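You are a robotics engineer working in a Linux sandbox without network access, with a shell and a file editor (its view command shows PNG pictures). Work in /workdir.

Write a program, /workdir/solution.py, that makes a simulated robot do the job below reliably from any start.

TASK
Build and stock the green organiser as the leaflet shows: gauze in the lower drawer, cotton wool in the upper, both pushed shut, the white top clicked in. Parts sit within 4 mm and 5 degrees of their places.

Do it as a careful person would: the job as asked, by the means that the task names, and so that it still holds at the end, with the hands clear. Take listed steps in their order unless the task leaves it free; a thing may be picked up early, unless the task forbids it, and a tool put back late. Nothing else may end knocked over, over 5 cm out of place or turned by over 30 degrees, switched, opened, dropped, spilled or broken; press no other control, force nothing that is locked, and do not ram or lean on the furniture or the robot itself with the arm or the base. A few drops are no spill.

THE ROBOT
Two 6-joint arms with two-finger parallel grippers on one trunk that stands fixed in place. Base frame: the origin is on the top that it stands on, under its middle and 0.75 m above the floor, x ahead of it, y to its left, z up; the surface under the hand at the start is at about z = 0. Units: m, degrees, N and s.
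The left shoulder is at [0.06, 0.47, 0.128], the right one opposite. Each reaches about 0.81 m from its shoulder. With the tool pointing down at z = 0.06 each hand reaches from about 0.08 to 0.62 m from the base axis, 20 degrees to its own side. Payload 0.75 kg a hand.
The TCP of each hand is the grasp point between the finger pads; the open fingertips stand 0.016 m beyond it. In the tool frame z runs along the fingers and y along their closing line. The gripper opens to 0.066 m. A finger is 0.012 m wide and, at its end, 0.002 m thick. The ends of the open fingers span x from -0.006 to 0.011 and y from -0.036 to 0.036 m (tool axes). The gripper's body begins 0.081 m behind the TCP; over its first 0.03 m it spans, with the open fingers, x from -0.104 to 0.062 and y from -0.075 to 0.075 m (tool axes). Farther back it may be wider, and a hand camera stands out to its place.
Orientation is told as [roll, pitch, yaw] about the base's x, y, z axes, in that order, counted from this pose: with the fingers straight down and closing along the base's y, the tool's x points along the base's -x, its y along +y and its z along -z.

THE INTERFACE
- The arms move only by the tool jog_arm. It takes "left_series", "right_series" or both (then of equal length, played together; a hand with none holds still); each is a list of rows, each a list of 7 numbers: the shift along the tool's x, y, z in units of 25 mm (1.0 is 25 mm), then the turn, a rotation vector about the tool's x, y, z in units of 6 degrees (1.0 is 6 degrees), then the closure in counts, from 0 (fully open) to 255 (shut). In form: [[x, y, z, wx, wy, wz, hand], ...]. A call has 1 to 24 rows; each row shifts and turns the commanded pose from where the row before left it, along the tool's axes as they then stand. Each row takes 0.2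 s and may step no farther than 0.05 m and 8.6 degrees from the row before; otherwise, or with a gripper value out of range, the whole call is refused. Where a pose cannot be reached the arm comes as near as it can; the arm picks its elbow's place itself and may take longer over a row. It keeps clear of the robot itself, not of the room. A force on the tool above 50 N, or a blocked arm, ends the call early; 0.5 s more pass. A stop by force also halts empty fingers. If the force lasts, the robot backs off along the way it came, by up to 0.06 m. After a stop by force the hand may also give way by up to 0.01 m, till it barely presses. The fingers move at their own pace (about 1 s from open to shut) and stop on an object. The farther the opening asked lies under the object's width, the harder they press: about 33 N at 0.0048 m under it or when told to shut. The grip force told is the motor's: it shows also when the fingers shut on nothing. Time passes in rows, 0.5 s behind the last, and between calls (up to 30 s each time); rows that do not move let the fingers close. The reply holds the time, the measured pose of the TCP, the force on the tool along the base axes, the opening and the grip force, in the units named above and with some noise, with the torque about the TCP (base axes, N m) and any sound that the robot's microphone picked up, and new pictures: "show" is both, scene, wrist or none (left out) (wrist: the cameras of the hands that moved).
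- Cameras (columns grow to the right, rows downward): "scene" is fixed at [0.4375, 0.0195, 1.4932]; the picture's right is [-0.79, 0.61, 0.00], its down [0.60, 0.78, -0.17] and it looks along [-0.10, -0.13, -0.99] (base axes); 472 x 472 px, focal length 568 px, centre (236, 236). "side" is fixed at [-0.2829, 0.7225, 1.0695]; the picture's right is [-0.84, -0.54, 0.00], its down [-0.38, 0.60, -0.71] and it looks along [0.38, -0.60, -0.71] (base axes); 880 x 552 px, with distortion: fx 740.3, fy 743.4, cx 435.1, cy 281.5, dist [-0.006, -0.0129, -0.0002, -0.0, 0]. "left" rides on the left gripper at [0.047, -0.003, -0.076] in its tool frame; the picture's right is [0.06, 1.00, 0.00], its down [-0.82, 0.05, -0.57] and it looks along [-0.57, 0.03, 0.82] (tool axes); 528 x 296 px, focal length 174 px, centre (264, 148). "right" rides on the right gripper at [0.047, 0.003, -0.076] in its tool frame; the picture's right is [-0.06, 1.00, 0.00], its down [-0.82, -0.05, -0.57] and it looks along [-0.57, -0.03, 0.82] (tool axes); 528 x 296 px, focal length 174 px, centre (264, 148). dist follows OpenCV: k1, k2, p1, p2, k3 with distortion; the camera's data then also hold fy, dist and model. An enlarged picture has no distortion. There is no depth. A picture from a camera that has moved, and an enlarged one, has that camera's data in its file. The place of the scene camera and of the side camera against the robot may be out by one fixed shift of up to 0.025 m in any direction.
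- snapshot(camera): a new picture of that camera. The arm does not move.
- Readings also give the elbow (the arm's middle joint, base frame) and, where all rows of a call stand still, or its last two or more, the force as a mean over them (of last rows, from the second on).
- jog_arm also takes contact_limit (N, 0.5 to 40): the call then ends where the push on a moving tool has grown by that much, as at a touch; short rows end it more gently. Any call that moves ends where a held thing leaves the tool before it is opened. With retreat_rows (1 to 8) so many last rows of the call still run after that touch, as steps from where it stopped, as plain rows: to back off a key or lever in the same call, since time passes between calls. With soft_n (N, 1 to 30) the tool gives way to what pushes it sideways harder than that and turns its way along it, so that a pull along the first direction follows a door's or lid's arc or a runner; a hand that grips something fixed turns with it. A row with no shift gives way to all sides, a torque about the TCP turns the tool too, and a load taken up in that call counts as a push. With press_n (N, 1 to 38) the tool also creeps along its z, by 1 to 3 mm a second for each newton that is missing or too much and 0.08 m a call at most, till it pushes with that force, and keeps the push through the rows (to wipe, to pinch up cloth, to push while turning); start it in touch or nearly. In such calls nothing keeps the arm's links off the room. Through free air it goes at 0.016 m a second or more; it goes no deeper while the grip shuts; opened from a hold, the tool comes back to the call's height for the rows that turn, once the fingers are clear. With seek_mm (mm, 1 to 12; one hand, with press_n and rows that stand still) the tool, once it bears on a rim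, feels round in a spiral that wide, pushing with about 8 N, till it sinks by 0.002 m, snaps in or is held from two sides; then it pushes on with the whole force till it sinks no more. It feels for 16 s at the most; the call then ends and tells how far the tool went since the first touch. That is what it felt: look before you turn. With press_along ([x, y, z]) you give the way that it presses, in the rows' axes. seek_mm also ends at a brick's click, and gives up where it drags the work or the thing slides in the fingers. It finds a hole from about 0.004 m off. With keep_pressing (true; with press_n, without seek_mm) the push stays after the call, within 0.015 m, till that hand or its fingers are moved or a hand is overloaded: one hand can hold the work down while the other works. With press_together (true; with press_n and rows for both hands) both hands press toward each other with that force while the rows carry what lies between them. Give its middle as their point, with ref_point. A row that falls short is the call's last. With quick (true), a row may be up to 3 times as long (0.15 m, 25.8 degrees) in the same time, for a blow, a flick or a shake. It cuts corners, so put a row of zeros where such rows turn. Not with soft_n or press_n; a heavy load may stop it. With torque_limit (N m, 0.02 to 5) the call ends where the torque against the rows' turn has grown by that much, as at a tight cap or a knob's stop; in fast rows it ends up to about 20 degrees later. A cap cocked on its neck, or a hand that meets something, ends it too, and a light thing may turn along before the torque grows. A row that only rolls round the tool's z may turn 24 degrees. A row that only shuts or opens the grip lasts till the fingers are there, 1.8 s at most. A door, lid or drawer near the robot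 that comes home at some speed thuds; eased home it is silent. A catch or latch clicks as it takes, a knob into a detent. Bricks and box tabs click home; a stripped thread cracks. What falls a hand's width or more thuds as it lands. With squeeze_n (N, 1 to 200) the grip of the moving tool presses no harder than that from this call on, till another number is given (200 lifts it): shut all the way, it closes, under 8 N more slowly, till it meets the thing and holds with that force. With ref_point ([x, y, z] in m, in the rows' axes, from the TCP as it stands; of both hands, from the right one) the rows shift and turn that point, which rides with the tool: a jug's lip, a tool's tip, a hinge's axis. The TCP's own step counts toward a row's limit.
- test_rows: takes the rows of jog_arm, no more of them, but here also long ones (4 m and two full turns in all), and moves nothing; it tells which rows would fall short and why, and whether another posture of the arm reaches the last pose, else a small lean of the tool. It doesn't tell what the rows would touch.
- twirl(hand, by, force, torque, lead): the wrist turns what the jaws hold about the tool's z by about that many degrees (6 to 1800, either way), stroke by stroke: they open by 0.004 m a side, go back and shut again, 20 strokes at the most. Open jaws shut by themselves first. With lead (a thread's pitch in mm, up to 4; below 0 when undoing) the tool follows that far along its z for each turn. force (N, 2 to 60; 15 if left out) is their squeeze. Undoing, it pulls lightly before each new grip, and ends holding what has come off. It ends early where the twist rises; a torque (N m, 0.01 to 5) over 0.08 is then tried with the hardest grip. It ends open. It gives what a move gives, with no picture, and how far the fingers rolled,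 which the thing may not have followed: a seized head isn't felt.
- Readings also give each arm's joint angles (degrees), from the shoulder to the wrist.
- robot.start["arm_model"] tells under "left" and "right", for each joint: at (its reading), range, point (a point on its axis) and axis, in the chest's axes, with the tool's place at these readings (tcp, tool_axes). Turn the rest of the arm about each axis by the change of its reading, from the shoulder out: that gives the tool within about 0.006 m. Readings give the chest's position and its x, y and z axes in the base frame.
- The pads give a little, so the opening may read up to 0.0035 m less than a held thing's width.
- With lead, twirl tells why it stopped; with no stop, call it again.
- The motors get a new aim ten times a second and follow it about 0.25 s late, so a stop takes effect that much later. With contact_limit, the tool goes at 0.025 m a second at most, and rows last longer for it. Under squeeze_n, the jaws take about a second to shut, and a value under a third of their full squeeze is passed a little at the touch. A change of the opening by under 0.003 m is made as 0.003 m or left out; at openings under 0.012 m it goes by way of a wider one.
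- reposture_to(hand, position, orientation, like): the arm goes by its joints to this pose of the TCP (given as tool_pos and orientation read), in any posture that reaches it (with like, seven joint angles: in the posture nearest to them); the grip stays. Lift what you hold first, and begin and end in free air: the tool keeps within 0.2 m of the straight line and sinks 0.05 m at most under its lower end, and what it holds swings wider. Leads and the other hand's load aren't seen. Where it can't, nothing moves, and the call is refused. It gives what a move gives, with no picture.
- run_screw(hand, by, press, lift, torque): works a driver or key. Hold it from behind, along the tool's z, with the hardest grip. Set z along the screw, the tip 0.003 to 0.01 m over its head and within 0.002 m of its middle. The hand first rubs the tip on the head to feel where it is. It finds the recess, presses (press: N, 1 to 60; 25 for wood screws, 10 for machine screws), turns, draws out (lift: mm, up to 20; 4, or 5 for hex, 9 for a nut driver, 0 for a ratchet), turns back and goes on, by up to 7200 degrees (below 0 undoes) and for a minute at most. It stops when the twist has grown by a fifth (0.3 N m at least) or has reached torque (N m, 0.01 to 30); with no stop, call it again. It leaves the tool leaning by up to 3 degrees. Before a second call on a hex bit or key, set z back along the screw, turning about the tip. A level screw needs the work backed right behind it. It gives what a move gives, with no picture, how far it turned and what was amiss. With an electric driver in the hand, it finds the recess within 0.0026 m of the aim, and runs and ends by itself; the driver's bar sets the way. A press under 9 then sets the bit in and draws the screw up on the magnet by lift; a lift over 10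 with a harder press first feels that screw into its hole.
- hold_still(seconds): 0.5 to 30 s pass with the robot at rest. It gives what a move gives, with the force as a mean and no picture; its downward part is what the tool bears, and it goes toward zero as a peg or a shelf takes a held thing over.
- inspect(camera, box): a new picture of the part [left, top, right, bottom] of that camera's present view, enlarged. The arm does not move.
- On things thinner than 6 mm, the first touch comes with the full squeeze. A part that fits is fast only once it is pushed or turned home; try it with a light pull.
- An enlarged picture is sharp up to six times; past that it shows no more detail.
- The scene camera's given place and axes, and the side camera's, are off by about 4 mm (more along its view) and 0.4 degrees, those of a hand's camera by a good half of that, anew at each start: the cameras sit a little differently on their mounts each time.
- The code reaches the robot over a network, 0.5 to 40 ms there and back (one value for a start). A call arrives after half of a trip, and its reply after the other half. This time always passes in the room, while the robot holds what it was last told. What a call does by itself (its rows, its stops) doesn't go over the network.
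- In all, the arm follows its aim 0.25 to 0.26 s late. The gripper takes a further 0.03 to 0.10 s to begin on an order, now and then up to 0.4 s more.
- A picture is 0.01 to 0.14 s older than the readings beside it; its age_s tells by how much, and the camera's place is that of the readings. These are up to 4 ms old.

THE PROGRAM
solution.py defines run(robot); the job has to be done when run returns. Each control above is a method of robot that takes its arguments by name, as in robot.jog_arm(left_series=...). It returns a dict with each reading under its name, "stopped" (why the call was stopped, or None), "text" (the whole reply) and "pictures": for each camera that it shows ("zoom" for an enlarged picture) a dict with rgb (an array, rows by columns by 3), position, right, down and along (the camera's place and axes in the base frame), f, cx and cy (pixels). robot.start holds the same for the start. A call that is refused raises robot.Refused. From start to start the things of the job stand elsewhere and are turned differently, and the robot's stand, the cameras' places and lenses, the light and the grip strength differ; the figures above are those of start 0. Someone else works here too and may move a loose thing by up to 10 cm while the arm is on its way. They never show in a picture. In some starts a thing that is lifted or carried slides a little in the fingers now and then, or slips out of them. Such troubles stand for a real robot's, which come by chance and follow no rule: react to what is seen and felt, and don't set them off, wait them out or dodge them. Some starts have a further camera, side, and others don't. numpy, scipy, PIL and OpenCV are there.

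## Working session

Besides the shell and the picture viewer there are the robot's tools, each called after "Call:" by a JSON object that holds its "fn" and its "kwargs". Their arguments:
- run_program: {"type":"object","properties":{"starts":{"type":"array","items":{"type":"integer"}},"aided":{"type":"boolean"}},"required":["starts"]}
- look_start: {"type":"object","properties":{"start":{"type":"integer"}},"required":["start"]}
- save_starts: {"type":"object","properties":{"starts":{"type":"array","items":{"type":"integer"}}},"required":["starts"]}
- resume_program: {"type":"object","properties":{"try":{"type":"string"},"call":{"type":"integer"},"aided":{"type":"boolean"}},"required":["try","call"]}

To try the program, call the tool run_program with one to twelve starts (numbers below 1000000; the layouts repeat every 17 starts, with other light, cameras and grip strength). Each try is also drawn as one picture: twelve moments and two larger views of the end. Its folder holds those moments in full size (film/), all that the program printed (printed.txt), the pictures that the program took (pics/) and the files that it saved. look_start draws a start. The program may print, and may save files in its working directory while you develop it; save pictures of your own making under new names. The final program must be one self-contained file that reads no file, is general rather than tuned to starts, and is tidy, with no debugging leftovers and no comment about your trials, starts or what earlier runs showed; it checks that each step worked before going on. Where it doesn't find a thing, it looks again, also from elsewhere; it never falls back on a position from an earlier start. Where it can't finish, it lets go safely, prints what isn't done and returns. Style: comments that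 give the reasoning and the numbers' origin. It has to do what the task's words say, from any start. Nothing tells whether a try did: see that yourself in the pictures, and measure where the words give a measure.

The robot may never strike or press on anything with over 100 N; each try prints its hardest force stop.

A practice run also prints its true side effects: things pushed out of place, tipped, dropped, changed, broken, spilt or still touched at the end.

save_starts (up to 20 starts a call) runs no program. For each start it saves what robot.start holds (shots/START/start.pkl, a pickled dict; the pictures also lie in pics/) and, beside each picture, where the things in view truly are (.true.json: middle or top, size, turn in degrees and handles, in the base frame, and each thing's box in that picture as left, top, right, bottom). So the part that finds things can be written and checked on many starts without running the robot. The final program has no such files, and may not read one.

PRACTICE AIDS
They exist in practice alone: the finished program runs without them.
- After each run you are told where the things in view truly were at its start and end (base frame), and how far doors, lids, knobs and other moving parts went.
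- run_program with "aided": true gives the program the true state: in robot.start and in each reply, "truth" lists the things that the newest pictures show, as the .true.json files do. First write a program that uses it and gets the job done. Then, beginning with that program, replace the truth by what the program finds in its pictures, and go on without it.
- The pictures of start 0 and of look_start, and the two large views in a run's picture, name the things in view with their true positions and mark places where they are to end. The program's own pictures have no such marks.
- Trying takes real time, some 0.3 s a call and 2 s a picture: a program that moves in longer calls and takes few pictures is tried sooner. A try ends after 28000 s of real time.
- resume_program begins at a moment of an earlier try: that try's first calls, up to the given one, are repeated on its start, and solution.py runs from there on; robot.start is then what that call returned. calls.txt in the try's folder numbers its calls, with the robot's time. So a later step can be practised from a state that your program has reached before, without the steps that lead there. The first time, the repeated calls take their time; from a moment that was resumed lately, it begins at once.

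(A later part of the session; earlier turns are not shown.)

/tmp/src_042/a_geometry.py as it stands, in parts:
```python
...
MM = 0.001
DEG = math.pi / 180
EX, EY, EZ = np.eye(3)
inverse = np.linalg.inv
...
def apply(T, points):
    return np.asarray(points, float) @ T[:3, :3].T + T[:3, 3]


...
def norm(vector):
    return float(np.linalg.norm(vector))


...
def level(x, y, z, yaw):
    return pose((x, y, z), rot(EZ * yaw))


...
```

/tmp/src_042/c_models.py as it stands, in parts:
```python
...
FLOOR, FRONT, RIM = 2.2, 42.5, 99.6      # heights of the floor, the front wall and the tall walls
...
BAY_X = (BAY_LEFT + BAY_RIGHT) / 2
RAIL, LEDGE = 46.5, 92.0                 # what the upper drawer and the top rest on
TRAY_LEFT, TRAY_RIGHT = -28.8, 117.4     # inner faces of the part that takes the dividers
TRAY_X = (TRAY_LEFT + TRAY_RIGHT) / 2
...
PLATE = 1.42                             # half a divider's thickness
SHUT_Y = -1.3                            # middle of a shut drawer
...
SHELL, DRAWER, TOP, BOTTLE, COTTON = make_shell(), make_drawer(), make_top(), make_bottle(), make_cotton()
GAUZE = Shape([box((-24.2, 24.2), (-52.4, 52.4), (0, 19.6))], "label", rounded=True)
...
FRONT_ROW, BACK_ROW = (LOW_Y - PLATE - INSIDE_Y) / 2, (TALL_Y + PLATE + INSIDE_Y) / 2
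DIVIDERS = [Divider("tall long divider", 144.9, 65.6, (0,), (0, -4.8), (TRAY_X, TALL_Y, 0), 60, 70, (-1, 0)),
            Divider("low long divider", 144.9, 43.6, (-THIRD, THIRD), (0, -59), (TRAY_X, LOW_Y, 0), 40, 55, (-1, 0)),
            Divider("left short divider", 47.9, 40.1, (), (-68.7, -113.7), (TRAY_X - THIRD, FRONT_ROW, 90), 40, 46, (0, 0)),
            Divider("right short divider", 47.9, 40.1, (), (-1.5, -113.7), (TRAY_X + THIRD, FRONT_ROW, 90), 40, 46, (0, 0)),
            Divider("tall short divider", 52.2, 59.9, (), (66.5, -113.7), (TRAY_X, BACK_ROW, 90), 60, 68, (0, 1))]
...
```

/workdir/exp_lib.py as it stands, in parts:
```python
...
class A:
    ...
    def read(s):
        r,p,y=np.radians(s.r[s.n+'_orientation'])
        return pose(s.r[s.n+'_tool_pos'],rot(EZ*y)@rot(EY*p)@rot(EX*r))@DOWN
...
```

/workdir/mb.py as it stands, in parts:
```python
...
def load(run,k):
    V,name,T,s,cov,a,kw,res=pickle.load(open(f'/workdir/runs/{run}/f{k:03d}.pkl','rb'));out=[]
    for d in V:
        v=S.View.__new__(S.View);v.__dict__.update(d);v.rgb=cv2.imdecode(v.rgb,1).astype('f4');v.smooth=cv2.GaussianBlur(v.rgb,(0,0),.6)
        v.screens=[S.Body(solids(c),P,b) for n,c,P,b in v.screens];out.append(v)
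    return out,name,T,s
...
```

Call:
{"fn": "run_program", "kwargs": {"starts": [255,256,257,258,259,260,261,262,263,264,265,266]}}

```text
start 255: the program ran to its end; ended at 1318 s after 724 calls; force stops 0; side effects: none; picture: runs/044_start255/film.png
truly, at the start (base frame, m): green organiser shell middle [0.368, -0.09, 0.051], turned -82.0 degrees; tall long divider middle [0.323, -0.381, 0.042], turned -86.0 degrees; low long divider middle [0.268, -0.384, 0.03], turned -86.0 degrees; tall short divider middle [0.217, -0.455, 0.039], turned -86.0 degrees; low short divider middle [0.208, -0.317, 0.029], turned -86.0 degrees; low short divider middle [0.212, -0.386, 0.029], turned -86.0 degrees; surgical spirit bottle middle [0.205, -0.08, 0.056], turned 8.0 degrees; green drawer middle [0.243, 0.243, 0.029], turned -90.0 degrees; green drawer middle [0.167, 0.086, 0.029], turned -158.0 degrees; gauze pack middle [0.463, 0.121, 0.019], turned -155.0 degrees; folded cotton wool middle [0.453, 0.276, 0.021], turned 165.0 degrees; organiser top middle [0.433, -0.492, 0.016], turned -6.0 degrees; divider board middle [0.328, -0.38, 0.01], turned -86.0 degrees; organiser leaflet middle [0.608, -0.296, 0.134], turned -92.0 degrees; binder clip middle [0.243, -0.538, 0.398], turned -9.0 degrees; drawer board middle [0.317, 0.181, 0.004], turned -90.0 degrees
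truly, at the end (base frame, m): green organiser shell middle [0.372, -0.09, 0.051], turned -83.0 degrees; tall long divider middle [0.396, -0.132, 0.036], turned -83.0 degrees; low long divider middle [0.354, -0.138, 0.025], turned -83.0 degrees; tall short divider middle [0.424, -0.13, 0.033], turned 6.0 degrees; low short divider middle [0.325, -0.116, 0.023], turned -172.0 degrees; low short divider middle [0.331, -0.166, 0.023], turned 8.0 degrees; surgical spirit bottle middle [0.429, -0.168, 0.059], turned -10.0 degrees; green drawer middle [0.355, -0.015, 0.068], turned -83.0 degrees; green drawer middle [0.355, -0.017, 0.023], turned -83.0 degrees; gauze pack middle [0.361, -0.015, 0.016], turned -82.0 degrees; folded cotton wool middle [0.365, -0.014, 0.063], turned -83.0 degrees; organiser top middle [0.363, -0.015, 0.103], turned 97.0 degrees; clear tape middle [0.279, 0.326, 0.009]; white plastic pouch middle [0.279, 0.393, 0.006]; drawer board middle [0.317, 0.181, 0.004], turned -90.0 degrees; organiser leaflet middle [0.608, -0.296, 0.134], turned -92.0 degrees
truly, parts that move: upper organiser drawer slides from 0 (shut) to 122 (open) mm: -0 at the start, -0 to -0 on the way, -0 at the end; lower organiser drawer slides from 0 (shut) to 122 (open) mm: 1.4 at the start, 1.4 to 1.4 on the way, 1.4 at the end
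The organiser is built and stocked.

start 256: the program ran to its end; ended at 1231 s after 685 calls; force stops 0; side effects: none; picture: runs/044_start256/film.png
truly, at the start (base frame, m): green organiser shell middle [0.387, -0.067, 0.049], turned -89.0 degrees; tall long divider middle [0.326, -0.334, 0.04], turned -90.0 degrees; low long divider middle [0.271, -0.334, 0.029], turned -90.0 degrees; tall short divider middle [0.216, -0.402, 0.037], turned -90.0 degrees; low short divider middle [0.215, -0.264, 0.027], turned -90.0 degrees; low short divider middle [0.216, -0.333, 0.027], turned -90.0 degrees; surgical spirit bottle middle [0.277, -0.481, 0.055], turned 156.0 degrees; green drawer middle [0.268, 0.237, 0.027], turned -91.0 degrees; green drawer middle [0.2, 0.066, 0.025], turned 13.0 degrees; gauze pack middle [0.514, 0.144, 0.017], turned -59.0 degrees; folded cotton wool middle [0.446, 0.326, 0.017], turned 2.0 degrees; organiser top middle [0.434, -0.397, 0.015], turned -160.0 degrees; binder clip middle [0.277, -0.483, 0.396], turned -9.0 degrees; binder clip jaw middle [0.276, -0.49, 0.404], turned to -0.0 degrees (shut 0.0, open 40.0); muscle gel tube middle [0.338, -0.565, 0.443], turned -179.0 degrees; white plastic pouch middle [0.314, 0.447, 0.005]
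truly, at the end (base frame, m): green organiser shell middle [0.396, -0.067, 0.049], turned -90.0 degrees; tall long divider middle [0.415, -0.112, 0.035], turned -90.0 degrees; low long divider middle [0.373, -0.113, 0.024], turned -90.0 degrees; tall short divider middle [0.444, -0.113, 0.032], turned 0.0 degrees; low short divider middle [0.346, -0.088, 0.022], turned 179.0 degrees; low short divider middle [0.346, -0.137, 0.022], turned -1.0 degrees; surgical spirit bottle middle [0.443, -0.153, 0.057], turned -163.0 degrees; green drawer middle [0.389, 0.008, 0.067], turned -90.0 degrees; green drawer middle [0.389, 0.009, 0.021], turned -90.0 degrees; gauze pack middle [0.395, 0.01, 0.014], turned -90.0 degrees; folded cotton wool middle [0.402, 0.009, 0.062], turned -91.0 degrees; organiser top middle [0.397, 0.008, 0.101], turned -90.0 degrees; white plastic pouch middle [0.314, 0.447, 0.005]; clear tape middle [0.314, 0.381, 0.008]; drawer board middle [0.364, 0.2, 0.003], turned -91.0 degrees; upper organiser drawer middle [0.68, 0.195, 0.061], slid to -0.0 (shut 0.0, open 0.121)
truly, parts that move: binder clip jaw turns from 0 (shut) to 40 (open) degrees: -0 at the start, -0 to -0 on the way, -0 at the end; upper organiser drawer slides from 0 (shut) to 121 (open) mm: -0 at the start, -0 to -0 on the way, -0 at the end; lower organiser drawer slides from 0 (shut) to 121 (open) mm: 1.4 at the start, 1.4 to 1.4 on the way, 1.4 at the end
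The organiser is built and stocked.

start 257: the program ran to its end; ended at 1258 s after 736 calls; force stops 0; side effects: none; picture: runs/044_start257/film.png
truly, at the start (base frame, m): green organiser shell middle [0.427, -0.088, 0.049], turned -81.0 degrees; tall long divider middle [0.416, -0.374, 0.04], turned -75.0 degrees; low long divider middle [0.363, -0.388, 0.028], turned -75.0 degrees; tall short divider middle [0.326, -0.468, 0.037], turned -75.0 degrees; low short divider middle [0.291, -0.334, 0.027], turned -75.0 degrees; low short divider middle [0.309, -0.401, 0.027], turned -75.0 degrees; surgical spirit bottle middle [0.526, -0.539, 0.015], turned 16.0 degrees; green drawer middle [0.239, 0.235, 0.027], turned 58.0 degrees; green drawer middle [0.194, -0.029, 0.018], turned 69.0 degrees; gauze pack middle [0.522, 0.142, 0.018], turned 58.0 degrees; folded cotton wool middle [0.43, 0.263, 0.02], turned 44.0 degrees; organiser top middle [0.072, -0.267, 0.006], turned -15.0 degrees; binder clip middle [0.33, -0.493, 0.395], turned -7.0 degrees; binder clip jaw middle [0.33, -0.5, 0.403], turned to -0.0 degrees (shut 0.0, open 40.0); divider board middle [0.421, -0.372, 0.009], turned -75.0 degrees; muscle gel tube middle [0.394, -0.573, 0.445], turned -177.0 degrees
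truly, at the end (base frame, m): green organiser shell middle [0.434, -0.087, 0.049], turned -84.0 degrees; tall long divider middle [0.458, -0.13, 0.034], turned 96.0 degrees; low long divider middle [0.416, -0.134, 0.023], turned 96.0 degrees; tall short divider middle [0.486, -0.127, 0.031], turned 7.0 degrees; low short divider middle [0.386, -0.113, 0.021], turned 6.0 degrees; low short divider middle [0.392, -0.162, 0.021], turned 6.0 degrees; surgical spirit bottle middle [0.491, -0.165, 0.057], turned 37.0 degrees; green drawer middle [0.419, -0.012, 0.066], turned -84.0 degrees; green drawer middle [0.418, -0.012, 0.021], turned -84.0 degrees; gauze pack middle [0.424, -0.011, 0.014], turned 96.0 degrees; folded cotton wool middle [0.43, -0.01, 0.061], turned 96.0 degrees; organiser top middle [0.426, -0.011, 0.101], turned -84.0 degrees; clear tape middle [0.338, 0.371, 0.007]; drawer board middle [0.371, 0.216, 0.003], turned -89.0 degrees; white plastic pouch middle [0.336, 0.438, 0.004]; upper organiser drawer middle [0.711, 0.202, 0.063], slid to 0.0 (shut 0.0, open 0.127)
truly, parts that move: binder clip jaw turns from 0 (shut) to 40 (open) degrees: -0 at the start, -0 to -0 on the way, -0 at the end; upper organiser drawer slides from 0 (shut) to 127 (open) mm: 0 at the start, 0 to 0 on the way, 0 at the end; lower organiser drawer slides from 0 (shut) to 127 (open) mm: 1.5 at the start, 1.5 to 1.5 on the way, 1.5 at the end
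bottle: the bottle is not where it was
The organiser is built and stocked.

start 258: the program ran to its end; ended at 1245 s after 790 calls; force stops 0; side effects: none; picture: runs/044_start258/film.png
truly, at the start (base frame, m): green organiser shell middle [0.419, -0.051, 0.055], turned -88.0 degrees; tall long divider middle [0.364, -0.351, 0.045], turned -90.0 degrees; low long divider middle [0.301, -0.35, 0.033], turned -91.0 degrees; tall short divider middle [0.239, -0.425, 0.042], turned -91.0 degrees; low short divider middle [0.24, -0.272, 0.031], turned -91.0 degrees; low short divider middle [0.24, -0.348, 0.031], turned -91.0 degrees; surgical spirit bottle middle [0.362, -0.242, 0.07], turned 6.0 degrees; green drawer middle [0.261, 0.222, 0.03], turned 91.0 degrees; green drawer middle [0.206, -0.068, 0.021], turned 9.0 degrees; gauze pack middle [0.501, 0.169, 0.02], turned 59.0 degrees; folded cotton wool middle [0.498, 0.308, 0.022], turned 82.0 degrees; organiser top middle [0.482, -0.418, 0.017], turned 154.0 degrees; binder clip middle [0.311, -0.477, 0.396], turned -8.0 degrees; binder clip jaw middle [0.31, -0.483, 0.404], turned to -0.0 degrees (shut 0.0, open 40.0); muscle gel tube middle [0.374, -0.556, 0.442], turned -178.0 degrees; glue stick middle [0.294, -0.56, 0.441], turned -178.0 degrees
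truly, at the end (base frame, m): green organiser shell middle [0.437, -0.044, 0.055], turned -91.0 degrees; tall long divider middle [0.457, -0.094, 0.039], turned 89.0 degrees; low long divider middle [0.41, -0.093, 0.027], turned 89.0 degrees; tall short divider middle [0.488, -0.095, 0.036], turned -2.0 degrees; low short divider middle [0.381, -0.065, 0.024], turned -1.0 degrees; low short divider middle [0.38, -0.12, 0.024], turned 179.0 degrees; surgical spirit bottle middle [0.488, -0.138, 0.064], turned 19.0 degrees; green drawer middle [0.43, 0.039, 0.074], turned -91.0 degrees; green drawer middle [0.43, 0.039, 0.024], turned -91.0 degrees; gauze pack middle [0.437, 0.041, 0.016], turned 88.0 degrees; folded cotton wool middle [0.441, 0.04, 0.069], turned 89.0 degrees; organiser top middle [0.439, 0.04, 0.113], turned -91.0 degrees; white plastic pouch middle [0.319, 0.454, 0.005]; clear tape middle [0.321, 0.388, 0.008]; drawer board middle [0.375, 0.241, 0.003], turned -87.0 degrees; binder clip middle [0.311, -0.477, 0.396], turned -8.0 degrees
truly, parts that move: binder clip jaw turns from 0 (shut) to 40 (open) degrees: -0 at the start, -0 to -0 on the way, -0 at the end; upper organiser drawer slides from 0 (shut) to 127 (open) mm: 0 at the start, 0 to 0 on the way, 0 at the end; lower organiser drawer slides from 0 (shut) to 127 (open) mm: 1.5 at the start, 1.5 to 1.5 on the way, 1.5 at the end
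The organiser is built and stocked.

start 259: the program ran to its end; ended at 1187 s after 675 calls; force stops 0; side effects: none; picture: runs/044_start259/film.png
truly, at the start (base frame, m): green organiser shell middle [0.36, -0.057, 0.05], turned -86.0 degrees; tall long divider middle [0.326, -0.351, 0.041], turned -86.0 degrees; low long divider middle [0.271, -0.355, 0.029], turned -86.0 degrees; tall short divider middle [0.22, -0.426, 0.038], turned -86.0 degrees; low short divider middle [0.21, -0.288, 0.028], turned -86.0 degrees; low short divider middle [0.215, -0.357, 0.028], turned -86.0 degrees; surgical spirit bottle middle [0.457, -0.243, 0.063], turned 3.0 degrees; green drawer middle [0.316, 0.279, 0.028], turned -93.0 degrees; green drawer middle [0.134, 0.017, 0.019], turned -22.0 degrees; gauze pack middle [0.494, 0.292, 0.018], turned 74.0 degrees; folded cotton wool middle [0.338, 0.153, 0.02], turned 163.0 degrees; organiser top middle [0.438, -0.367, 0.015], turned 78.0 degrees; drawer board middle [0.385, 0.218, 0.003], turned -93.0 degrees; binder clip middle [0.275, -0.498, 0.396], turned -10.0 degrees; binder clip jaw middle [0.273, -0.505, 0.404], turned to -0.0 degrees (shut 0.0, open 40.0); divider board middle [0.331, -0.351, 0.009], turned -86.0 degrees
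truly, at the end (base frame, m): green organiser shell middle [0.369, -0.056, 0.05], turned -90.0 degrees; tall long divider middle [0.388, -0.101, 0.035], turned -90.0 degrees; low long divider middle [0.346, -0.101, 0.024], turned -90.0 degrees; tall short divider middle [0.417, -0.101, 0.032], turned 0.0 degrees; low short divider middle [0.319, -0.076, 0.022], turned 0.0 degrees; low short divider middle [0.319, -0.126, 0.022], turned 1.0 degrees; surgical spirit bottle middle [0.418, -0.141, 0.058], turned 65.0 degrees; green drawer middle [0.361, 0.02, 0.067], turned -90.0 degrees; green drawer middle [0.361, 0.02, 0.022], turned -89.0 degrees; gauze pack middle [0.368, 0.02, 0.015], turned 89.0 degrees; folded cotton wool middle [0.368, 0.021, 0.062], turned -90.0 degrees; organiser top middle [0.369, 0.021, 0.102], turned -90.0 degrees; divider board middle [0.33, -0.351, 0.009], turned -86.0 degrees; binder clip middle [0.275, -0.498, 0.396], turned -10.0 degrees; binder clip jaw middle [0.273, -0.505, 0.404], turned to -0.0 degrees (shut 0.0, open 40.0); drawer board middle [0.385, 0.218, 0.003], turned -93.0 degrees
truly, parts that move: binder clip jaw turns from 0 (shut) to 40 (open) degrees: -0 at the start, -0 to -0 on the way, -0 at the end; upper organiser drawer slides from 0 (shut) to 122 (open) mm: -0 at the start, -0 to -0 on the way, -0 at the end; lower organiser drawer slides from 0 (shut) to 122 (open) mm: 1.4 at the start, 1.4 to 1.4 on the way, 1.4 at the end
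The organiser is built and stocked.

start 260: the program ran to its end; ended at 1213 s after 720 calls; force stops 0; side effects: none; picture: runs/044_start260/film.png
truly, at the start (base frame, m): green organiser shell middle [0.432, -0.032, 0.043], turned -77.0 degrees; tall long divider middle [0.389, -0.321, 0.034], turned -77.0 degrees; low long divider middle [0.335, -0.334, 0.023], turned -77.0 degrees; tall short divider middle [0.295, -0.414, 0.031], turned -77.0 degrees; low short divider middle [0.263, -0.277, 0.021], turned -77.0 degrees; low short divider middle [0.279, -0.345, 0.021], turned -77.0 degrees; surgical spirit bottle middle [0.56, 0.076, 0.049], turned 80.0 degrees; green drawer middle [0.256, 0.239, 0.021], turned 49.0 degrees; green drawer middle [0.206, -0.031, 0.012], turned 30.0 degrees; gauze pack middle [0.456, 0.198, 0.011], turned 75.0 degrees; folded cotton wool middle [0.473, 0.375, 0.013], turned -156.0 degrees; organiser top middle [0.539, -0.392, 0.008], turned 16.0 degrees; divider board middle [0.394, -0.32, 0.002], turned -77.0 degrees; drawer board middle [0.39, 0.26, -0.004], turned -81.0 degrees; binder clip middle [0.353, -0.449, 0.389], turned -4.0 degrees; binder clip jaw middle [0.352, -0.456, 0.398], turned to -0.0 degrees (shut 0.0, open 40.0)
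truly, at the end (base frame, m): green organiser shell middle [0.433, -0.031, 0.043], turned -81.0 degrees; tall long divider middle [0.459, -0.074, 0.028], turned 99.0 degrees; low long divider middle [0.416, -0.08, 0.017], turned 99.0 degrees; tall short divider middle [0.487, -0.069, 0.025], turned 9.0 degrees; low short divider middle [0.385, -0.059, 0.015], turned -172.0 degrees; low short divider middle [0.393, -0.109, 0.015], turned -172.0 degrees; surgical spirit bottle middle [0.494, -0.107, 0.051], turned -100.0 degrees; green drawer middle [0.414, 0.044, 0.061], turned -81.0 degrees; green drawer middle [0.413, 0.044, 0.015], turned -81.0 degrees; gauze pack middle [0.42, 0.047, 0.008], turned 99.0 degrees; folded cotton wool middle [0.422, 0.047, 0.056], turned 99.0 degrees; organiser top middle [0.421, 0.046, 0.096], turned 98.0 degrees; binder clip middle [0.353, -0.449, 0.389], turned -4.0 degrees; binder clip jaw middle [0.352, -0.456, 0.398], turned to -0.0 degrees (shut 0.0, open 40.0); glue stick middle [0.341, -0.533, 0.432], turned -174.0 degrees
truly, parts that move: binder clip jaw turns from 0 (shut) to 40 (open) degrees: -0 at the start, -0 to -0 on the way, -0 at the end; upper organiser drawer slides from 0 (shut) to 128 (open) mm: 0 at the start, 0 to 0 on the way, 0 at the end; lower organiser drawer slides from 0 (shut) to 128 (open) mm: 1.5 at the start, 1.5 to 1.5 on the way, 1.5 at the end
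The organiser is built and stocked.

start 261: the program ran to its end; ended at 1345 s after 828 calls; force stops 0; side effects: none; picture: runs/044_start261/film.png
truly, at the start (base frame, m): green organiser shell middle [0.402, -0.008, 0.047], turned -85.0 degrees; tall long divider middle [0.39, -0.319, 0.037], turned -91.0 degrees; low long divider middle [0.329, -0.318, 0.025], turned -91.0 degrees; tall short divider middle [0.268, -0.39, 0.034], turned -91.0 degrees; low short divider middle [0.27, -0.24, 0.023], turned -91.0 degrees; low short divider middle [0.269, -0.314, 0.023], turned -91.0 degrees; surgical spirit bottle middle [0.526, -0.091, 0.052], turned 155.0 degrees; green drawer middle [0.226, 0.316, 0.022], turned -85.0 degrees; green drawer middle [0.324, 0.201, 0.022], turned -90.0 degrees; gauze pack middle [0.231, 0.047, 0.002], turned 5.0 degrees; folded cotton wool middle [0.449, 0.307, 0.014], turned -3.0 degrees; organiser top middle [0.488, -0.375, 0.009], turned 171.0 degrees; binder clip middle [0.327, -0.444, 0.389], turned -5.0 degrees; binder clip jaw middle [0.326, -0.451, 0.396], turned to -0.0 degrees (shut 0.0, open 40.0); glue stick middle [0.315, -0.528, 0.433], turned -175.0 degrees; muscle gel tube middle [0.394, -0.521, 0.436], turned -175.0 degrees
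truly, at the end (base frame, m): green organiser shell middle [0.403, -0.009, 0.047], turned -86.0 degrees; tall long divider middle [0.427, -0.057, 0.031], turned 94.0 degrees; low long divider middle [0.381, -0.06, 0.019], turned 94.0 degrees; tall short divider middle [0.458, -0.054, 0.028], turned 5.0 degrees; low short divider middle [0.351, -0.035, 0.017], turned 4.0 degrees; low short divider middle [0.354, -0.089, 0.017], turned 4.0 degrees; surgical spirit bottle middle [0.462, -0.096, 0.055], turned 175.0 degrees; green drawer middle [0.389, 0.074, 0.065], turned -86.0 degrees; green drawer middle [0.388, 0.074, 0.016], turned -86.0 degrees; gauze pack middle [0.394, 0.074, 0.008], turned 94.0 degrees; folded cotton wool middle [0.396, 0.074, 0.06], turned -86.0 degrees; organiser top middle [0.397, 0.074, 0.103], turned -86.0 degrees; binder clip middle [0.327, -0.444, 0.389], turned -5.0 degrees; binder clip jaw middle [0.326, -0.451, 0.396], turned to -0.0 degrees (shut 0.0, open 40.0); drawer board middle [0.311, 0.263, -0.004], turned -85.0 degrees; divider board middle [0.356, -0.318, 0.003], turned -91.0 degrees
truly, parts that move: binder clip jaw turns from 0 (shut) to 40 (open) degrees: -0 at the start, -0 to -0 on the way, -0 at the end; upper organiser drawer slides from 0 (shut) to 129 (open) mm: 0 at the start, 0 to 0 on the way, 0 at the end; lower organiser drawer slides from 0 (shut) to 129 (open) mm: 1.5 at the start, 1.5 to 1.5 on the way, 1.5 at the end
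gauze: the fingers did not shut on the gauze alone
The organiser is built and stocked.

start 262: the program ran to its end; ended at 1391 s after 813 calls; force stops 0; side effects: none; picture: runs/044_start262/film.png
truly, at the start (base frame, m): green organiser shell middle [0.41, -0.037, 0.048], turned -95.0 degrees; tall long divider middle [0.362, -0.339, 0.039], turned -91.0 degrees; low long divider middle [0.306, -0.338, 0.027], turned -91.0 degrees; tall short divider middle [0.247, -0.407, 0.036], turned -91.0 degrees; low short divider middle [0.249, -0.265, 0.026], turned -91.0 degrees; low short divider middle [0.248, -0.335, 0.026], turned -91.0 degrees; surgical spirit bottle middle [0.129, -0.292, 0.054], turned -48.0 degrees; green drawer middle [0.327, 0.305, 0.025], turned -92.0 degrees; green drawer middle [0.268, 0.187, 0.025], turned -94.0 degrees; gauze pack middle [0.245, -0.025, 0.007], turned 21.0 degrees; folded cotton wool middle [0.52, 0.297, 0.016], turned 140.0 degrees; organiser top middle [0.464, -0.438, 0.013], turned -172.0 degrees; binder clip middle [0.28, -0.47, 0.394], turned -9.0 degrees; glue stick middle [0.26, -0.553, 0.433], turned -179.0 degrees; muscle gel tube middle [0.34, -0.552, 0.441], turned -179.0 degrees; oil dropper bottle middle [0.41, -0.552, 0.428], turned -171.0 degrees
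truly, at the end (base frame, m): green organiser shell middle [0.42, -0.042, 0.048], turned -95.0 degrees; tall long divider middle [0.435, -0.09, 0.033], turned 85.0 degrees; low long divider middle [0.391, -0.086, 0.022], turned -95.0 degrees; tall short divider middle [0.464, -0.093, 0.03], turned -5.0 degrees; low short divider middle [0.367, -0.059, 0.02], turned 175.0 degrees; low short divider middle [0.362, -0.11, 0.02], turned 175.0 degrees; surgical spirit bottle middle [0.46, -0.131, 0.057], turned 81.0 degrees; green drawer middle [0.418, 0.035, 0.066], turned -95.0 degrees; green drawer middle [0.418, 0.036, 0.019], turned -95.0 degrees; gauze pack middle [0.426, 0.035, 0.012], turned 85.0 degrees; folded cotton wool middle [0.426, 0.037, 0.061], turned 86.0 degrees; organiser top middle [0.426, 0.035, 0.102], turned -95.0 degrees; clear tape middle [0.318, 0.393, 0.005]; white plastic pouch middle [0.318, 0.46, 0.002]; drawer board middle [0.346, 0.243, 0.0], turned -94.0 degrees; upper organiser drawer middle [0.684, 0.208, 0.06], slid to 0.0 (shut 0.0, open 0.123)
truly, parts that move: upper organiser drawer slides from 0 (shut) to 123 (open) mm: 0 at the start, 0 to 0 on the way, 0 at the end; lower organiser drawer slides from 0 (shut) to 123 (open) mm: 1.4 at the start, 1.4 to 1.4 on the way, 1.4 at the end; binder clip jaw turns from 0 (shut) to 40 (open) degrees: -0 at the start, -0 to -0 on the way, -0 at the end
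tall short divider: the tall short divider is not where it was
The organiser is built and stocked.

start 263: the program ran to its end; ended at 1259 s after 719 calls; force stops 0; side effects: none; picture: runs/044_start263/film.png
truly, at the start (base frame, m): green organiser shell middle [0.397, -0.074, 0.043], turned -90.0 degrees; tall long divider middle [0.324, -0.339, 0.034], turned -98.0 degrees; low long divider middle [0.268, -0.331, 0.024], turned -98.0 degrees; tall short divider middle [0.204, -0.389, 0.033], turned -98.0 degrees; low short divider middle [0.223, -0.253, 0.022], turned -98.0 degrees; low short divider middle [0.214, -0.321, 0.022], turned -98.0 degrees; surgical spirit bottle middle [0.373, -0.294, 0.057], turned 154.0 degrees; green drawer middle [0.263, 0.293, 0.02], turned 91.0 degrees; green drawer middle [0.153, 0.106, 0.018], turned -166.0 degrees; gauze pack middle [0.442, 0.167, 0.011], turned 92.0 degrees; folded cotton wool middle [0.514, 0.25, 0.013], turned -69.0 degrees; organiser top middle [0.413, -0.475, 0.007], turned -101.0 degrees; makeup brush middle [0.574, -0.493, 0.398], turned 0.0 degrees; binder clip middle [0.279, -0.501, 0.39], turned -10.0 degrees; divider board middle [0.327, -0.339, 0.004], turned -98.0 degrees; binder clip jaw middle [0.277, -0.508, 0.399], turned to -0.0 degrees (shut 0.0, open 40.0)
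truly, at the end (base frame, m): green organiser shell middle [0.41, -0.075, 0.043], turned -93.0 degrees; tall long divider middle [0.427, -0.121, 0.028], turned -93.0 degrees; low long divider middle [0.384, -0.119, 0.017], turned -93.0 degrees; tall short divider middle [0.455, -0.123, 0.025], turned -3.0 degrees; low short divider middle [0.36, -0.092, 0.015], turned -3.0 degrees; low short divider middle [0.356, -0.142, 0.015], turned 177.0 degrees; surgical spirit bottle middle [0.453, -0.161, 0.05], turned 138.0 degrees; green drawer middle [0.407, 0.0, 0.06], turned -93.0 degrees; green drawer middle [0.407, 0.002, 0.014], turned -93.0 degrees; gauze pack middle [0.411, 0.0, 0.008], turned 87.0 degrees; folded cotton wool middle [0.417, 0.0, 0.055], turned -93.0 degrees; organiser top middle [0.414, 0.0, 0.094], turned -93.0 degrees; drawer board middle [0.352, 0.202, -0.004], turned -95.0 degrees; clear tape middle [0.331, 0.362, 0.001]; upper organiser drawer middle [0.694, 0.171, 0.055], slid to 0.0 (shut 0.0, open 0.123); white plastic pouch middle [0.332, 0.429, -0.002]
truly, parts that move: binder clip jaw turns from 0 (shut) to 40 (open) degrees: -0 at the start, -0 to -0 on the way, -0 at the end; upper organiser drawer slides from 0 (shut) to 123 (open) mm: 0 at the start, 0 to 0 on the way, 0 at the end; lower organiser drawer slides from 0 (shut) to 123 (open) mm: 1.4 at the start, 1.4 to 1.4 on the way, 1.4 at the end
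lower drawer: the lower drawer is not where it should be
lower drawer: the lower drawer is not where it should be
lower drawer: the lower drawer is not where it should be
The organiser is built and stocked.

start 264: the program ran to its end; ended at 1099 s after 673 calls; force stops 0; side effects: none; picture: runs/044_start264/film.png
truly, at the start (base frame, m): green organiser shell middle [0.398, -0.109, 0.052], turned -99.0 degrees; tall long divider middle [0.325, -0.39, 0.043], turned -87.0 degrees; low long divider middle [0.269, -0.393, 0.031], turned -87.0 degrees; tall short divider middle [0.215, -0.466, 0.04], turned -87.0 degrees; low short divider middle [0.207, -0.324, 0.029], turned -87.0 degrees; low short divider middle [0.211, -0.395, 0.029], turned -87.0 degrees; surgical spirit bottle middle [0.59, 0.078, 0.058], turned 104.0 degrees; green drawer middle [0.346, 0.23, 0.029], turned -157.0 degrees; green drawer middle [0.153, -0.007, 0.02], turned 157.0 degrees; gauze pack middle [0.5, 0.16, 0.019], turned 76.0 degrees; folded cotton wool middle [0.547, 0.272, 0.021], turned -167.0 degrees; organiser top middle [0.417, -0.479, 0.017], turned -12.0 degrees; drawer board middle [0.391, 0.19, 0.004], turned -99.0 degrees; binder clip middle [0.257, -0.506, 0.397], turned -15.0 degrees; binder clip jaw middle [0.255, -0.513, 0.405], turned to -0.0 degrees (shut 0.0, open 40.0); divider board middle [0.331, -0.39, 0.011], turned -87.0 degrees
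truly, at the end (base frame, m): green organiser shell middle [0.403, -0.111, 0.052], turned -101.0 degrees; tall long divider middle [0.413, -0.16, 0.037], turned -101.0 degrees; low long divider middle [0.37, -0.152, 0.025], turned -101.0 degrees; tall short divider middle [0.441, -0.166, 0.034], turned -11.0 degrees; low short divider middle [0.349, -0.121, 0.024], turned -11.0 degrees; low short divider middle [0.338, -0.171, 0.024], turned -11.0 degrees; surgical spirit bottle middle [0.435, -0.205, 0.06], turned -174.0 degrees; green drawer middle [0.41, -0.033, 0.07], turned -101.0 degrees; green drawer middle [0.41, -0.033, 0.023], turned -101.0 degrees; gauze pack middle [0.416, -0.033, 0.016], turned 78.0 degrees; folded cotton wool middle [0.422, -0.034, 0.065], turned -101.0 degrees; organiser top middle [0.418, -0.034, 0.106], turned 79.0 degrees; clear tape middle [0.383, 0.349, 0.009]; white plastic pouch middle [0.39, 0.415, 0.006]; drawer board middle [0.391, 0.19, 0.004], turned -99.0 degrees; binder clip middle [0.257, -0.506, 0.397], turned -15.0 degrees
truly, parts that move: binder clip jaw turns from 0 (shut) to 40 (open) degrees: -0 at the start, -0 to -0 on the way, -0 at the end; upper organiser drawer slides from 0 (shut) to 129 (open) mm: 0 at the start, 0 to 0 on the way, 0 at the end; lower organiser drawer slides from 0 (shut) to 129 (open) mm: 1.5 at the start, 1.5 to 1.5 on the way, 1.5 at the end
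The organiser is built and stocked.

start 265: the program ran to its end; ended at 1298 s after 816 calls; force stops 0; side effects: none; picture: runs/044_start265/film.png
truly, at the start (base frame, m): green organiser shell middle [0.372, -0.062, 0.048], turned -88.0 degrees; tall long divider middle [0.395, -0.394, 0.039], turned -75.0 degrees; low long divider middle [0.343, -0.408, 0.027], turned -75.0 degrees; tall short divider middle [0.307, -0.488, 0.036], turned -75.0 degrees; low short divider middle [0.271, -0.355, 0.026], turned -75.0 degrees; low short divider middle [0.289, -0.421, 0.026], turned -75.0 degrees; surgical spirit bottle middle [0.501, -0.043, 0.053], turned -103.0 degrees; green drawer middle [0.259, 0.255, 0.026], turned -85.0 degrees; green drawer middle [0.212, 0.094, 0.026], turned 9.0 degrees; gauze pack middle [0.416, 0.157, 0.017], turned 14.0 degrees; folded cotton wool middle [0.52, 0.256, 0.017], turned -147.0 degrees; organiser top middle [0.488, -0.397, 0.014], turned 15.0 degrees; drawer board middle [0.343, 0.199, 0.002], turned -85.0 degrees; divider board middle [0.401, -0.392, 0.008], turned -75.0 degrees; binder clip middle [0.323, -0.513, 0.395], turned -5.0 degrees; binder clip jaw middle [0.322, -0.52, 0.403], turned to -0.0 degrees (shut 0.0, open 40.0)
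truly, at the end (base frame, m): green organiser shell middle [0.388, -0.061, 0.048], turned -93.0 degrees; tall long divider middle [0.404, -0.107, 0.033], turned 87.0 degrees; low long divider middle [0.362, -0.105, 0.022], turned 87.0 degrees; tall short divider middle [0.433, -0.109, 0.03], turned -3.0 degrees; low short divider middle [0.337, -0.078, 0.02], turned 176.0 degrees; low short divider middle [0.334, -0.128, 0.02], turned -4.0 degrees; surgical spirit bottle middle [0.431, -0.147, 0.056], turned -119.0 degrees; green drawer middle [0.385, 0.014, 0.065], turned -93.0 degrees; green drawer middle [0.385, 0.014, 0.02], turned -94.0 degrees; gauze pack middle [0.39, 0.015, 0.013], turned 87.0 degrees; folded cotton wool middle [0.394, 0.014, 0.06], turned -94.0 degrees; organiser top middle [0.393, 0.015, 0.1], turned 86.0 degrees; white plastic pouch middle [0.284, 0.417, 0.003]; clear tape middle [0.29, 0.35, 0.006]; drawer board middle [0.343, 0.199, 0.002], turned -85.0 degrees; upper organiser drawer middle [0.67, 0.2, 0.063], slid to 0.0 (shut 0.0, open 0.128)
truly, parts that move: binder clip jaw turns from 0 (shut) to 40 (open) degrees: -0 at the start, -0 to -0 on the way, -0 at the end; upper organiser drawer slides from 0 (shut) to 128 (open) mm: 0 at the start, 0 to 0 on the way, 0 at the end; lower organiser drawer slides from 0 (shut) to 128 (open) mm: 1.5 at the start, 1.5 to 1.5 on the way, 1.5 at the end
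lower drawer: the shell has moved
lower drawer: no arm can get there
upper drawer: the upper drawer is not where it was
The organiser is built and stocked.

start 266: the program ran to its end; ended at 1193 s after 726 calls; force stops 0; side effects: none; picture: runs/044_start266/film.png
truly, at the start (base frame, m): green organiser shell middle [0.402, -0.09, 0.056], turned -93.0 degrees; tall long divider middle [0.329, -0.369, 0.046], turned -94.0 degrees; low long divider middle [0.267, -0.365, 0.033], turned -94.0 degrees; tall short divider middle [0.2, -0.436, 0.042], turned -94.0 degrees; low short divider middle [0.21, -0.283, 0.031], turned -94.0 degrees; low short divider middle [0.205, -0.359, 0.031], turned -94.0 degrees; surgical spirit bottle middle [0.477, -0.271, 0.071], turned -85.0 degrees; green drawer middle [0.283, 0.257, 0.03], turned -97.0 degrees; green drawer middle [0.269, 0.141, 0.03], turned -97.0 degrees; gauze pack middle [0.499, 0.121, 0.019], turned 12.0 degrees; folded cotton wool middle [0.529, 0.273, 0.021], turned -2.0 degrees; organiser top middle [0.449, -0.407, 0.018], turned 31.0 degrees; white plastic pouch middle [0.356, 0.415, 0.006]; binder clip middle [0.268, -0.512, 0.398], turned -13.0 degrees; binder clip jaw middle [0.266, -0.519, 0.406], turned to -0.0 degrees (shut 0.0, open 40.0); divider board middle [0.333, -0.369, 0.011], turned -94.0 degrees
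truly, at the end (base frame, m): green organiser shell middle [0.4, -0.086, 0.056], turned -92.0 degrees; tall long divider middle [0.419, -0.137, 0.039], turned -92.0 degrees; low long divider middle [0.372, -0.136, 0.027], turned -92.0 degrees; tall short divider middle [0.451, -0.138, 0.036], turned -2.0 degrees; low short divider middle [0.345, -0.107, 0.025], turned 178.0 degrees; low short divider middle [0.343, -0.162, 0.025], turned -2.0 degrees; surgical spirit bottle middle [0.451, -0.181, 0.065], turned -39.0 degrees; green drawer middle [0.394, -0.003, 0.075], turned -92.0 degrees; green drawer middle [0.394, -0.003, 0.024], turned -92.0 degrees; gauze pack middle [0.402, -0.003, 0.017], turned 88.0 degrees; folded cotton wool middle [0.402, -0.001, 0.069], turned 89.0 degrees; organiser top middle [0.403, -0.002, 0.113], turned 88.0 degrees; white plastic pouch middle [0.356, 0.415, 0.006]; clear tape middle [0.352, 0.349, 0.008]; drawer board middle [0.354, 0.189, 0.004], turned -97.0 degrees; binder clip middle [0.268, -0.512, 0.398], turned -13.0 degrees
truly, parts that move: binder clip jaw turns from 0 (shut) to 40 (open) degrees: -0 at the start, -0 to -0 on the way, -0 at the end; upper organiser drawer slides from 0 (shut) to 121 (open) mm: -0 at the start, -0 to -0 on the way, -0 at the end; lower organiser drawer slides from 0 (shut) to 121 (open) mm: 1.4 at the start, 1.4 to 1.4 on the way, 1.4 at the end
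The organiser is built and stocked.
```

```bash
cd /workdir && md5sum solution.py runs/044_start255/solution.py && ls runs/044_start263 && grep -rl "truly, at the end" runs/044_start263 2>/dev/null; grep -n "VERDICT" -B22 dev_tail.py | cut -c1-220 | tail -30
```

```text
e1a8fc311b1032254c28d936a51267f0  solution.py
e1a8fc311b1032254c28d936a51267f0  runs/044_start255/solution.py
calls.txt
film
film.png
pics
printed.txt
solution.py
109-    def g(self, *a, **k):
110-        t = time.time(); r = f(self, *a, **k); say(name, show(self, r), f'{time.time()-t:.1f}s'); return r
111-    setattr(cls, name, g)
112-_wrap(Job, 'plan', lambda s, r: f'{type(s).__name__} {s.thing.name} {s.arm.name} cost {COST} at {s.grasp[:3, 3] * 1e3} z {s.grasp[:3, 2]} x {s.grasp[:3, 0]} end {s.way[-1][:3, 3] * 1e3 / s.thing.scale}')
113-_wrap(Job, 'take', lambda s, r: ('width', s.bench.robot.last[s.arm.name + '_gripper_width'], s.bench.robot.last[s.arm.name + '_grip_force']))
114-_wrap(Watch, 'measure', lambda s, r: f"{numbers(inverse(s.bench.shell.pose) @ s.thing.pose) * U6 / np.repeat([s.thing.scale, 1], 3)} cam {numbers(inverse(s.site) @ s.error @ s.site) * U6} {true_in_shell(s.bench, s.th
115-_wrap(Job, 'do', lambda s, r: f'DONE {type(s).__name__} {s.thing.name} {s.offset() if hasattr(s, "home") else ""}')
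116-_wrap(Job, 'reach_for', lambda s, r: f'{s.arm.name} cost {COST} z {r[:3, 2]} width {s.bench.robot.last[s.arm.name + "_gripper_width"]}')
117-_wrap(Watch, '__init__', lambda s, r: apply(inverse(s.bench.shell.pose), (s.arm.other.tool @ s.arm.other.mount)[:3, 3]) * 1e3)
118-_run = run
119-def verdict(robot):
120-    if not robot.start.get('truth'): return
121-    ts = robot.robot.snapshot(camera='scene')['truth']; s = [t for t in ts if 'shell' in t['name']][0]; sc = true_shell()[1]
122-    W = level(*s['centre'][:2], s['foot_top_z'][0], s['yaw'] * DEG)
123-    homes = [(WORDS[d.shape], (*d.seat[:2], FLOOR)) for d in DIVIDERS] + [('green drawer', (BAY_X, -76 + DRAWER_Y + DRAWER.middle[1] / MM, z)) for z in (FLOOR, RAIL)]
124-    homes += [('gauze', (BAY_X, -1.3, FLOOR + 1.8)), ('folded', (BAY_X, -1.3, RAIL + 1.8)), ('spirit', ((TRAY_X + PLATE + TRAY_RIGHT) / 2, BACK_ROW, FLOOR)), ('organiser top', (BAY_X, 0, LEDGE))]
125-    out = []
126-    for w, h in homes:
127-        c = [(apply(inverse(W), (*t['centre'][:2], t['foot_top_z'][0])) * 1e3 - np.array(h) * sc, t) for t in ts if w in t['name']]
128-        if not c: out.append(w + ' ?'); continue
129-        e, t = min(c, key=lambda x: norm(x[0]))
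130-        out.append(f"{''.join(x[0] for x in w.split()) if ' ' in w else w[:3]}({','.join('%.0f' % v for v in e.round() + 0)}{'' if w == 'spirit' else ';%.0f' % wrap(t['yaw'] - s['yaw'], 90)}{' T%s' % t['tilt'] if t['
131:    say('VERDICT', *out)
```

View /workdir/runs/044_start263/film.png

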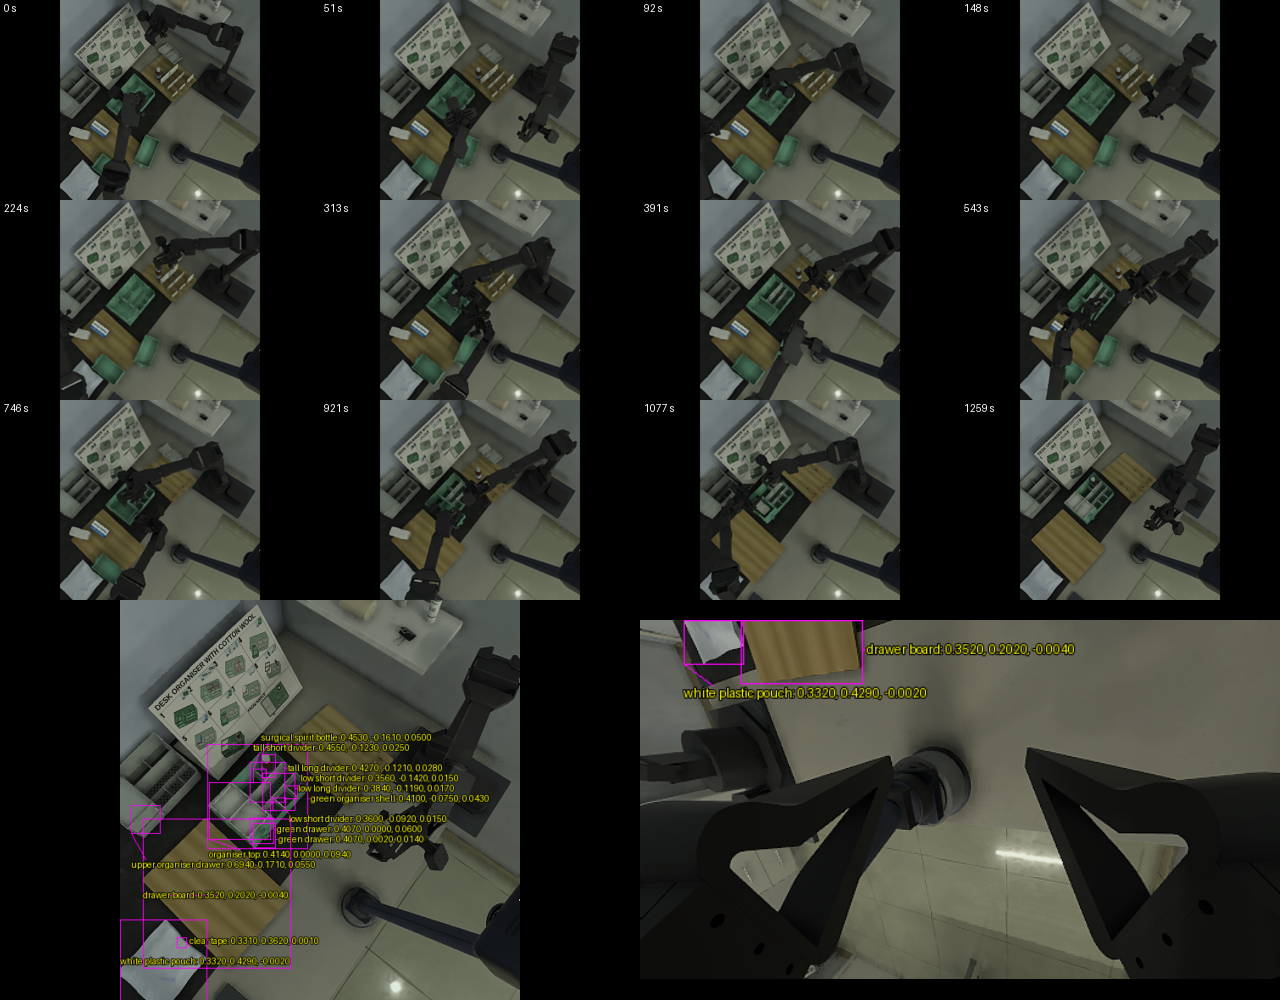

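```bash
cd /workdir && cat > ends44.txt <<'EOF'
255 372 -90 51 -83|396 -132 36 -83|354 -138 25 -83|424 -130 33 6|325 -116 23 -172|331 -166 23 8|429 -168 59 0|355 -15 68 -83|355 -17 23 -83|361 -15 16 -82|365 -14 63 -83|363 -15 103 97
256 396 -67 49 -90|415 -112 35 -90|373 -113 24 -90|444 -113 32 0|346 -88 22 179|346 -137 22 -1|443 -153 57 0|389 8 67 -90|389 9 21 -90|395 10 14 -90|402 9 62 -91|397 8 101 -90
257 434 -87 49 -84|458 -130 34 96|416 -134 23 96|486 -127 31 7|386 -113 21 6|392 -162 21 6|491 -165 57 0|419 -12 66 -84|418 -12 21 -84|424 -11 14 96|430 -10 61 96|426 -11 101 -84
258 437 -44 55 -91|457 -94 39 89|410 -93 27 89|488 -95 36 -2|381 -65 24 -1|380 -120 24 179|488 -138 64 0|430 39 74 -91|430 39 24 -91|437 41 16 88|441 40 69 89|439 40 113 -91
259 369 -56 50 -90|388 -101 35 -90|346 -101 24 -90|417 -101 32 0|319 -76 22 0|319 -126 22 1|418 -141 58 0|361 20 67 -90|361 20 22 -89|368 20 15 89|368 21 62 -90|369 21 102 -90
260 433 -31 43 -81|459 -74 28 99|416 -80 17 99|487 -69 25 9|385 -59 15 -172|393 -109 15 -172|494 -107 51 0|414 44 61 -81|413 44 15 -81|420 47 8 99|422 47 56 99|421 46 96 98
261 403 -9 47 -86|427 -57 31 94|381 -60 19 94|458 -54 28 5|351 -35 17 4|354 -89 17 4|462 -96 55 0|389 74 65 -86|388 74 16 -86|394 74 8 94|396 74 60 -86|397 74 103 -86
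262 420 -42 48 -95|435 -90 33 85|391 -86 22 -95|464 -93 30 -5|367 -59 20 175|362 -110 20 175|460 -131 57 0|418 35 66 -95|418 36 19 -95|426 35 12 85|426 37 61 86|426 35 102 -95
263 410 -75 43 -93|427 -121 28 -93|384 -119 17 -93|455 -123 25 -3|360 -92 15 -3|356 -142 15 177|453 -161 50 0|407 0 60 -93|407 2 14 -93|411 0 8 87|417 0 55 -93|414 0 94 -93
264 403 -111 52 -101|413 -160 37 -101|370 -152 25 -101|441 -166 34 -11|349 -121 24 -11|338 -171 24 -11|435 -205 60 0|410 -33 70 -101|410 -33 23 -101|416 -33 16 78|422 -34 65 -101|418 -34 106 79
265 388 -61 48 -93|404 -107 33 87|362 -105 22 87|433 -109 30 -3|337 -78 20 176|334 -128 20 -4|431 -147 56 0|385 14 65 -93|385 14 20 -94|390 15 13 87|394 14 60 -94|393 15 100 86
266 400 -86 56 -92|419 -137 39 -92|372 -136 27 -92|451 -138 36 -2|345 -107 25 178|343 -162 25 -2|451 -181 65 0|394 -3 75 -92|394 -3 24 -92|402 -3 17 88|402 -1 69 89|403 -2 113 88
EOF
cat > chk.py <<'EOF'
"""chk.py file: true end states against the parts' places (mm along the shell's axes; degrees)"""
exec(open('dev.py').read())
sizes={}
for f in glob.glob('shots/*/pics/000_scene.true.json'):
    j=json.load(open(f))
    for t in (j if isinstance(j,list) else j['things']):
        if 'shell' in t['name']: sizes[int(f.split('/')[1])%17]=t['size'][0]/0.24
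D={d.name:d for d in DIVIDERS}
P=[(n,D[m].shape,(*D[m].seat[:2],FLOOR)) for n,m in(('tl','tall long divider'),('ll','low long divider'),('ts','tall short divider'),('ls','left short divider'),('rs','right short divider'))]
P+=[('bot',BOTTLE,((TRAY_X+PLATE+TRAY_RIGHT)/2,BACK_ROW,FLOOR))]+[(n,DRAWER,(BAY_X,SHUT_Y+DRAWER.middle[1]/MM,z)) for n,z in(('ud',RAIL),('ld',FLOOR))]
P+=[('gau',GAUZE,(BAY_X,SHUT_Y,FLOOR+1.8)),('cot',COTTON,(BAY_X,SHUT_Y,RAIL+1.8)),('top',TOP,(BAY_X,0,LEDGE))]
for l in open(sys.argv[1]):
    n,l=l.split(' ',1);s,*R=[np.array(x.split(),float) for x in l.split('|')];sc=sizes[int(n)%17]
    W=level(s[0],s[1],s[2]-SHELL.middle[2]/MM*sc,s[3]*DEG);out=[];A=[]
    for (name,shape,h),r in zip(P,R):
        e=apply(inverse(W),r[:3])-(np.array(h)+EZ*shape.middle[2]/MM)*sc;out.append(f'{name} {norm(e):.1f}')
        if name!='bot': A.append(abs((r[3]-s[3]+45)%90-45))
    print(n,*out,'| worst turn',max(A))
EOF
python3 chk.py ends44.txt; head -3 runs/044_start263/calls.txt | cut -c1-200; for r in runs/044_*; do echo "$(basename $r) snap:$(grep -ci snap\\b $r/calls.txt) thud:$(grep -ci thud $r/calls.txt) stops:$(grep -ci 'stopped\|left the tool' $r/calls.txt)"; done
```

```text
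255 tl 0.9 ll 0.5 ts 1.4 ls 0.3 rs 0.4 bot 1.4 ud 0.8 ld 1.6 gau 1.8 cot 4.1 top 0.7 | worst turn 1.0
256 tl 1.1 ll 1.6 ts 1.4 ls 1.3 rs 1.1 bot 3.2 ud 1.7 ld 0.8 gau 2.2 cot 7.9 top 1.4 | worst turn 1.0
257 tl 0.1 ll 0.8 ts 0.3 ls 0.7 rs 0.4 bot 0.8 ud 0.6 ld 1.0 gau 2.0 cot 5.8 top 0.8 | worst turn 1.0
258 tl 1.1 ll 1.4 ts 1.6 ls 0.7 rs 0.9 bot 1.0 ud 1.5 ld 1.6 gau 1.9 cot 4.8 top 1.1 | worst turn 1.0
259 tl 0.6 ll 0.8 ts 0.4 ls 0.5 rs 0.5 bot 1.7 ud 0.7 ld 1.0 gau 1.9 cot 1.9 top 0.9 | worst turn 1.0
260 tl 0.9 ll 1.0 ts 1.3 ls 1.3 rs 1.2 bot 0.3 ud 1.3 ld 1.2 gau 3.1 cot 4.1 top 1.1 | worst turn 1.0
261 tl 0.7 ll 0.6 ts 0.7 ls 0.8 rs 0.7 bot 1.0 ud 1.4 ld 1.8 gau 2.2 cot 2.1 top 0.8 | worst turn 1.0
262 tl 0.8 ll 1.4 ts 1.1 ls 1.1 rs 1.5 bot 1.8 ud 1.9 ld 1.2 gau 1.8 cot 3.0 top 1.6 | worst turn 1.0
263 tl 0.2 ll 0.4 ts 0.6 ls 1.0 rs 0.7 bot 1.0 ud 1.1 ld 1.3 gau 2.4 cot 4.8 top 0.5 | worst turn 0.0
264 tl 1.1 ll 0.4 ts 1.7 ls 1.5 rs 1.7 bot 0.2 ud 1.1 ld 0.8 gau 2.2 cot 5.9 top 0.9 | worst turn 1.0
265 tl 0.8 ll 0.4 ts 0.6 ls 0.7 rs 0.7 bot 0.8 ud 1.1 ld 1.1 gau 1.8 cot 3.9 top 1.4 | worst turn 1.0
266 tl 0.7 ll 1.0 ts 0.2 ls 1.1 rs 1.0 bot 1.8 ud 1.5 ld 1.4 gau 2.0 cot 2.1 top 0.2 | worst turn 1.0
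1 0.1 s inspect
2 8.5 s jog_arm
3 12.0 s jog_arm
044_start255 snap:0 thud:0 stops:0
044_start256 snap:0 thud:0 stops:0
044_start257 snap:0 thud:0 stops:0
044_start258 snap:0 thud:0 stops:0
044_start259 snap:0 thud:0 stops:0
044_start260 snap:0 thud:0 stops:0
044_start261 snap:0 thud:0 stops:0
044_start262 snap:0 thud:0 stops:0
044_start263 snap:0 thud:0 stops:0
044_start264 snap:0 thud:0 stops:0
044_start265 snap:0 thud:0 stops:0
044_start266 snap:0 thud:0 stops:0
```

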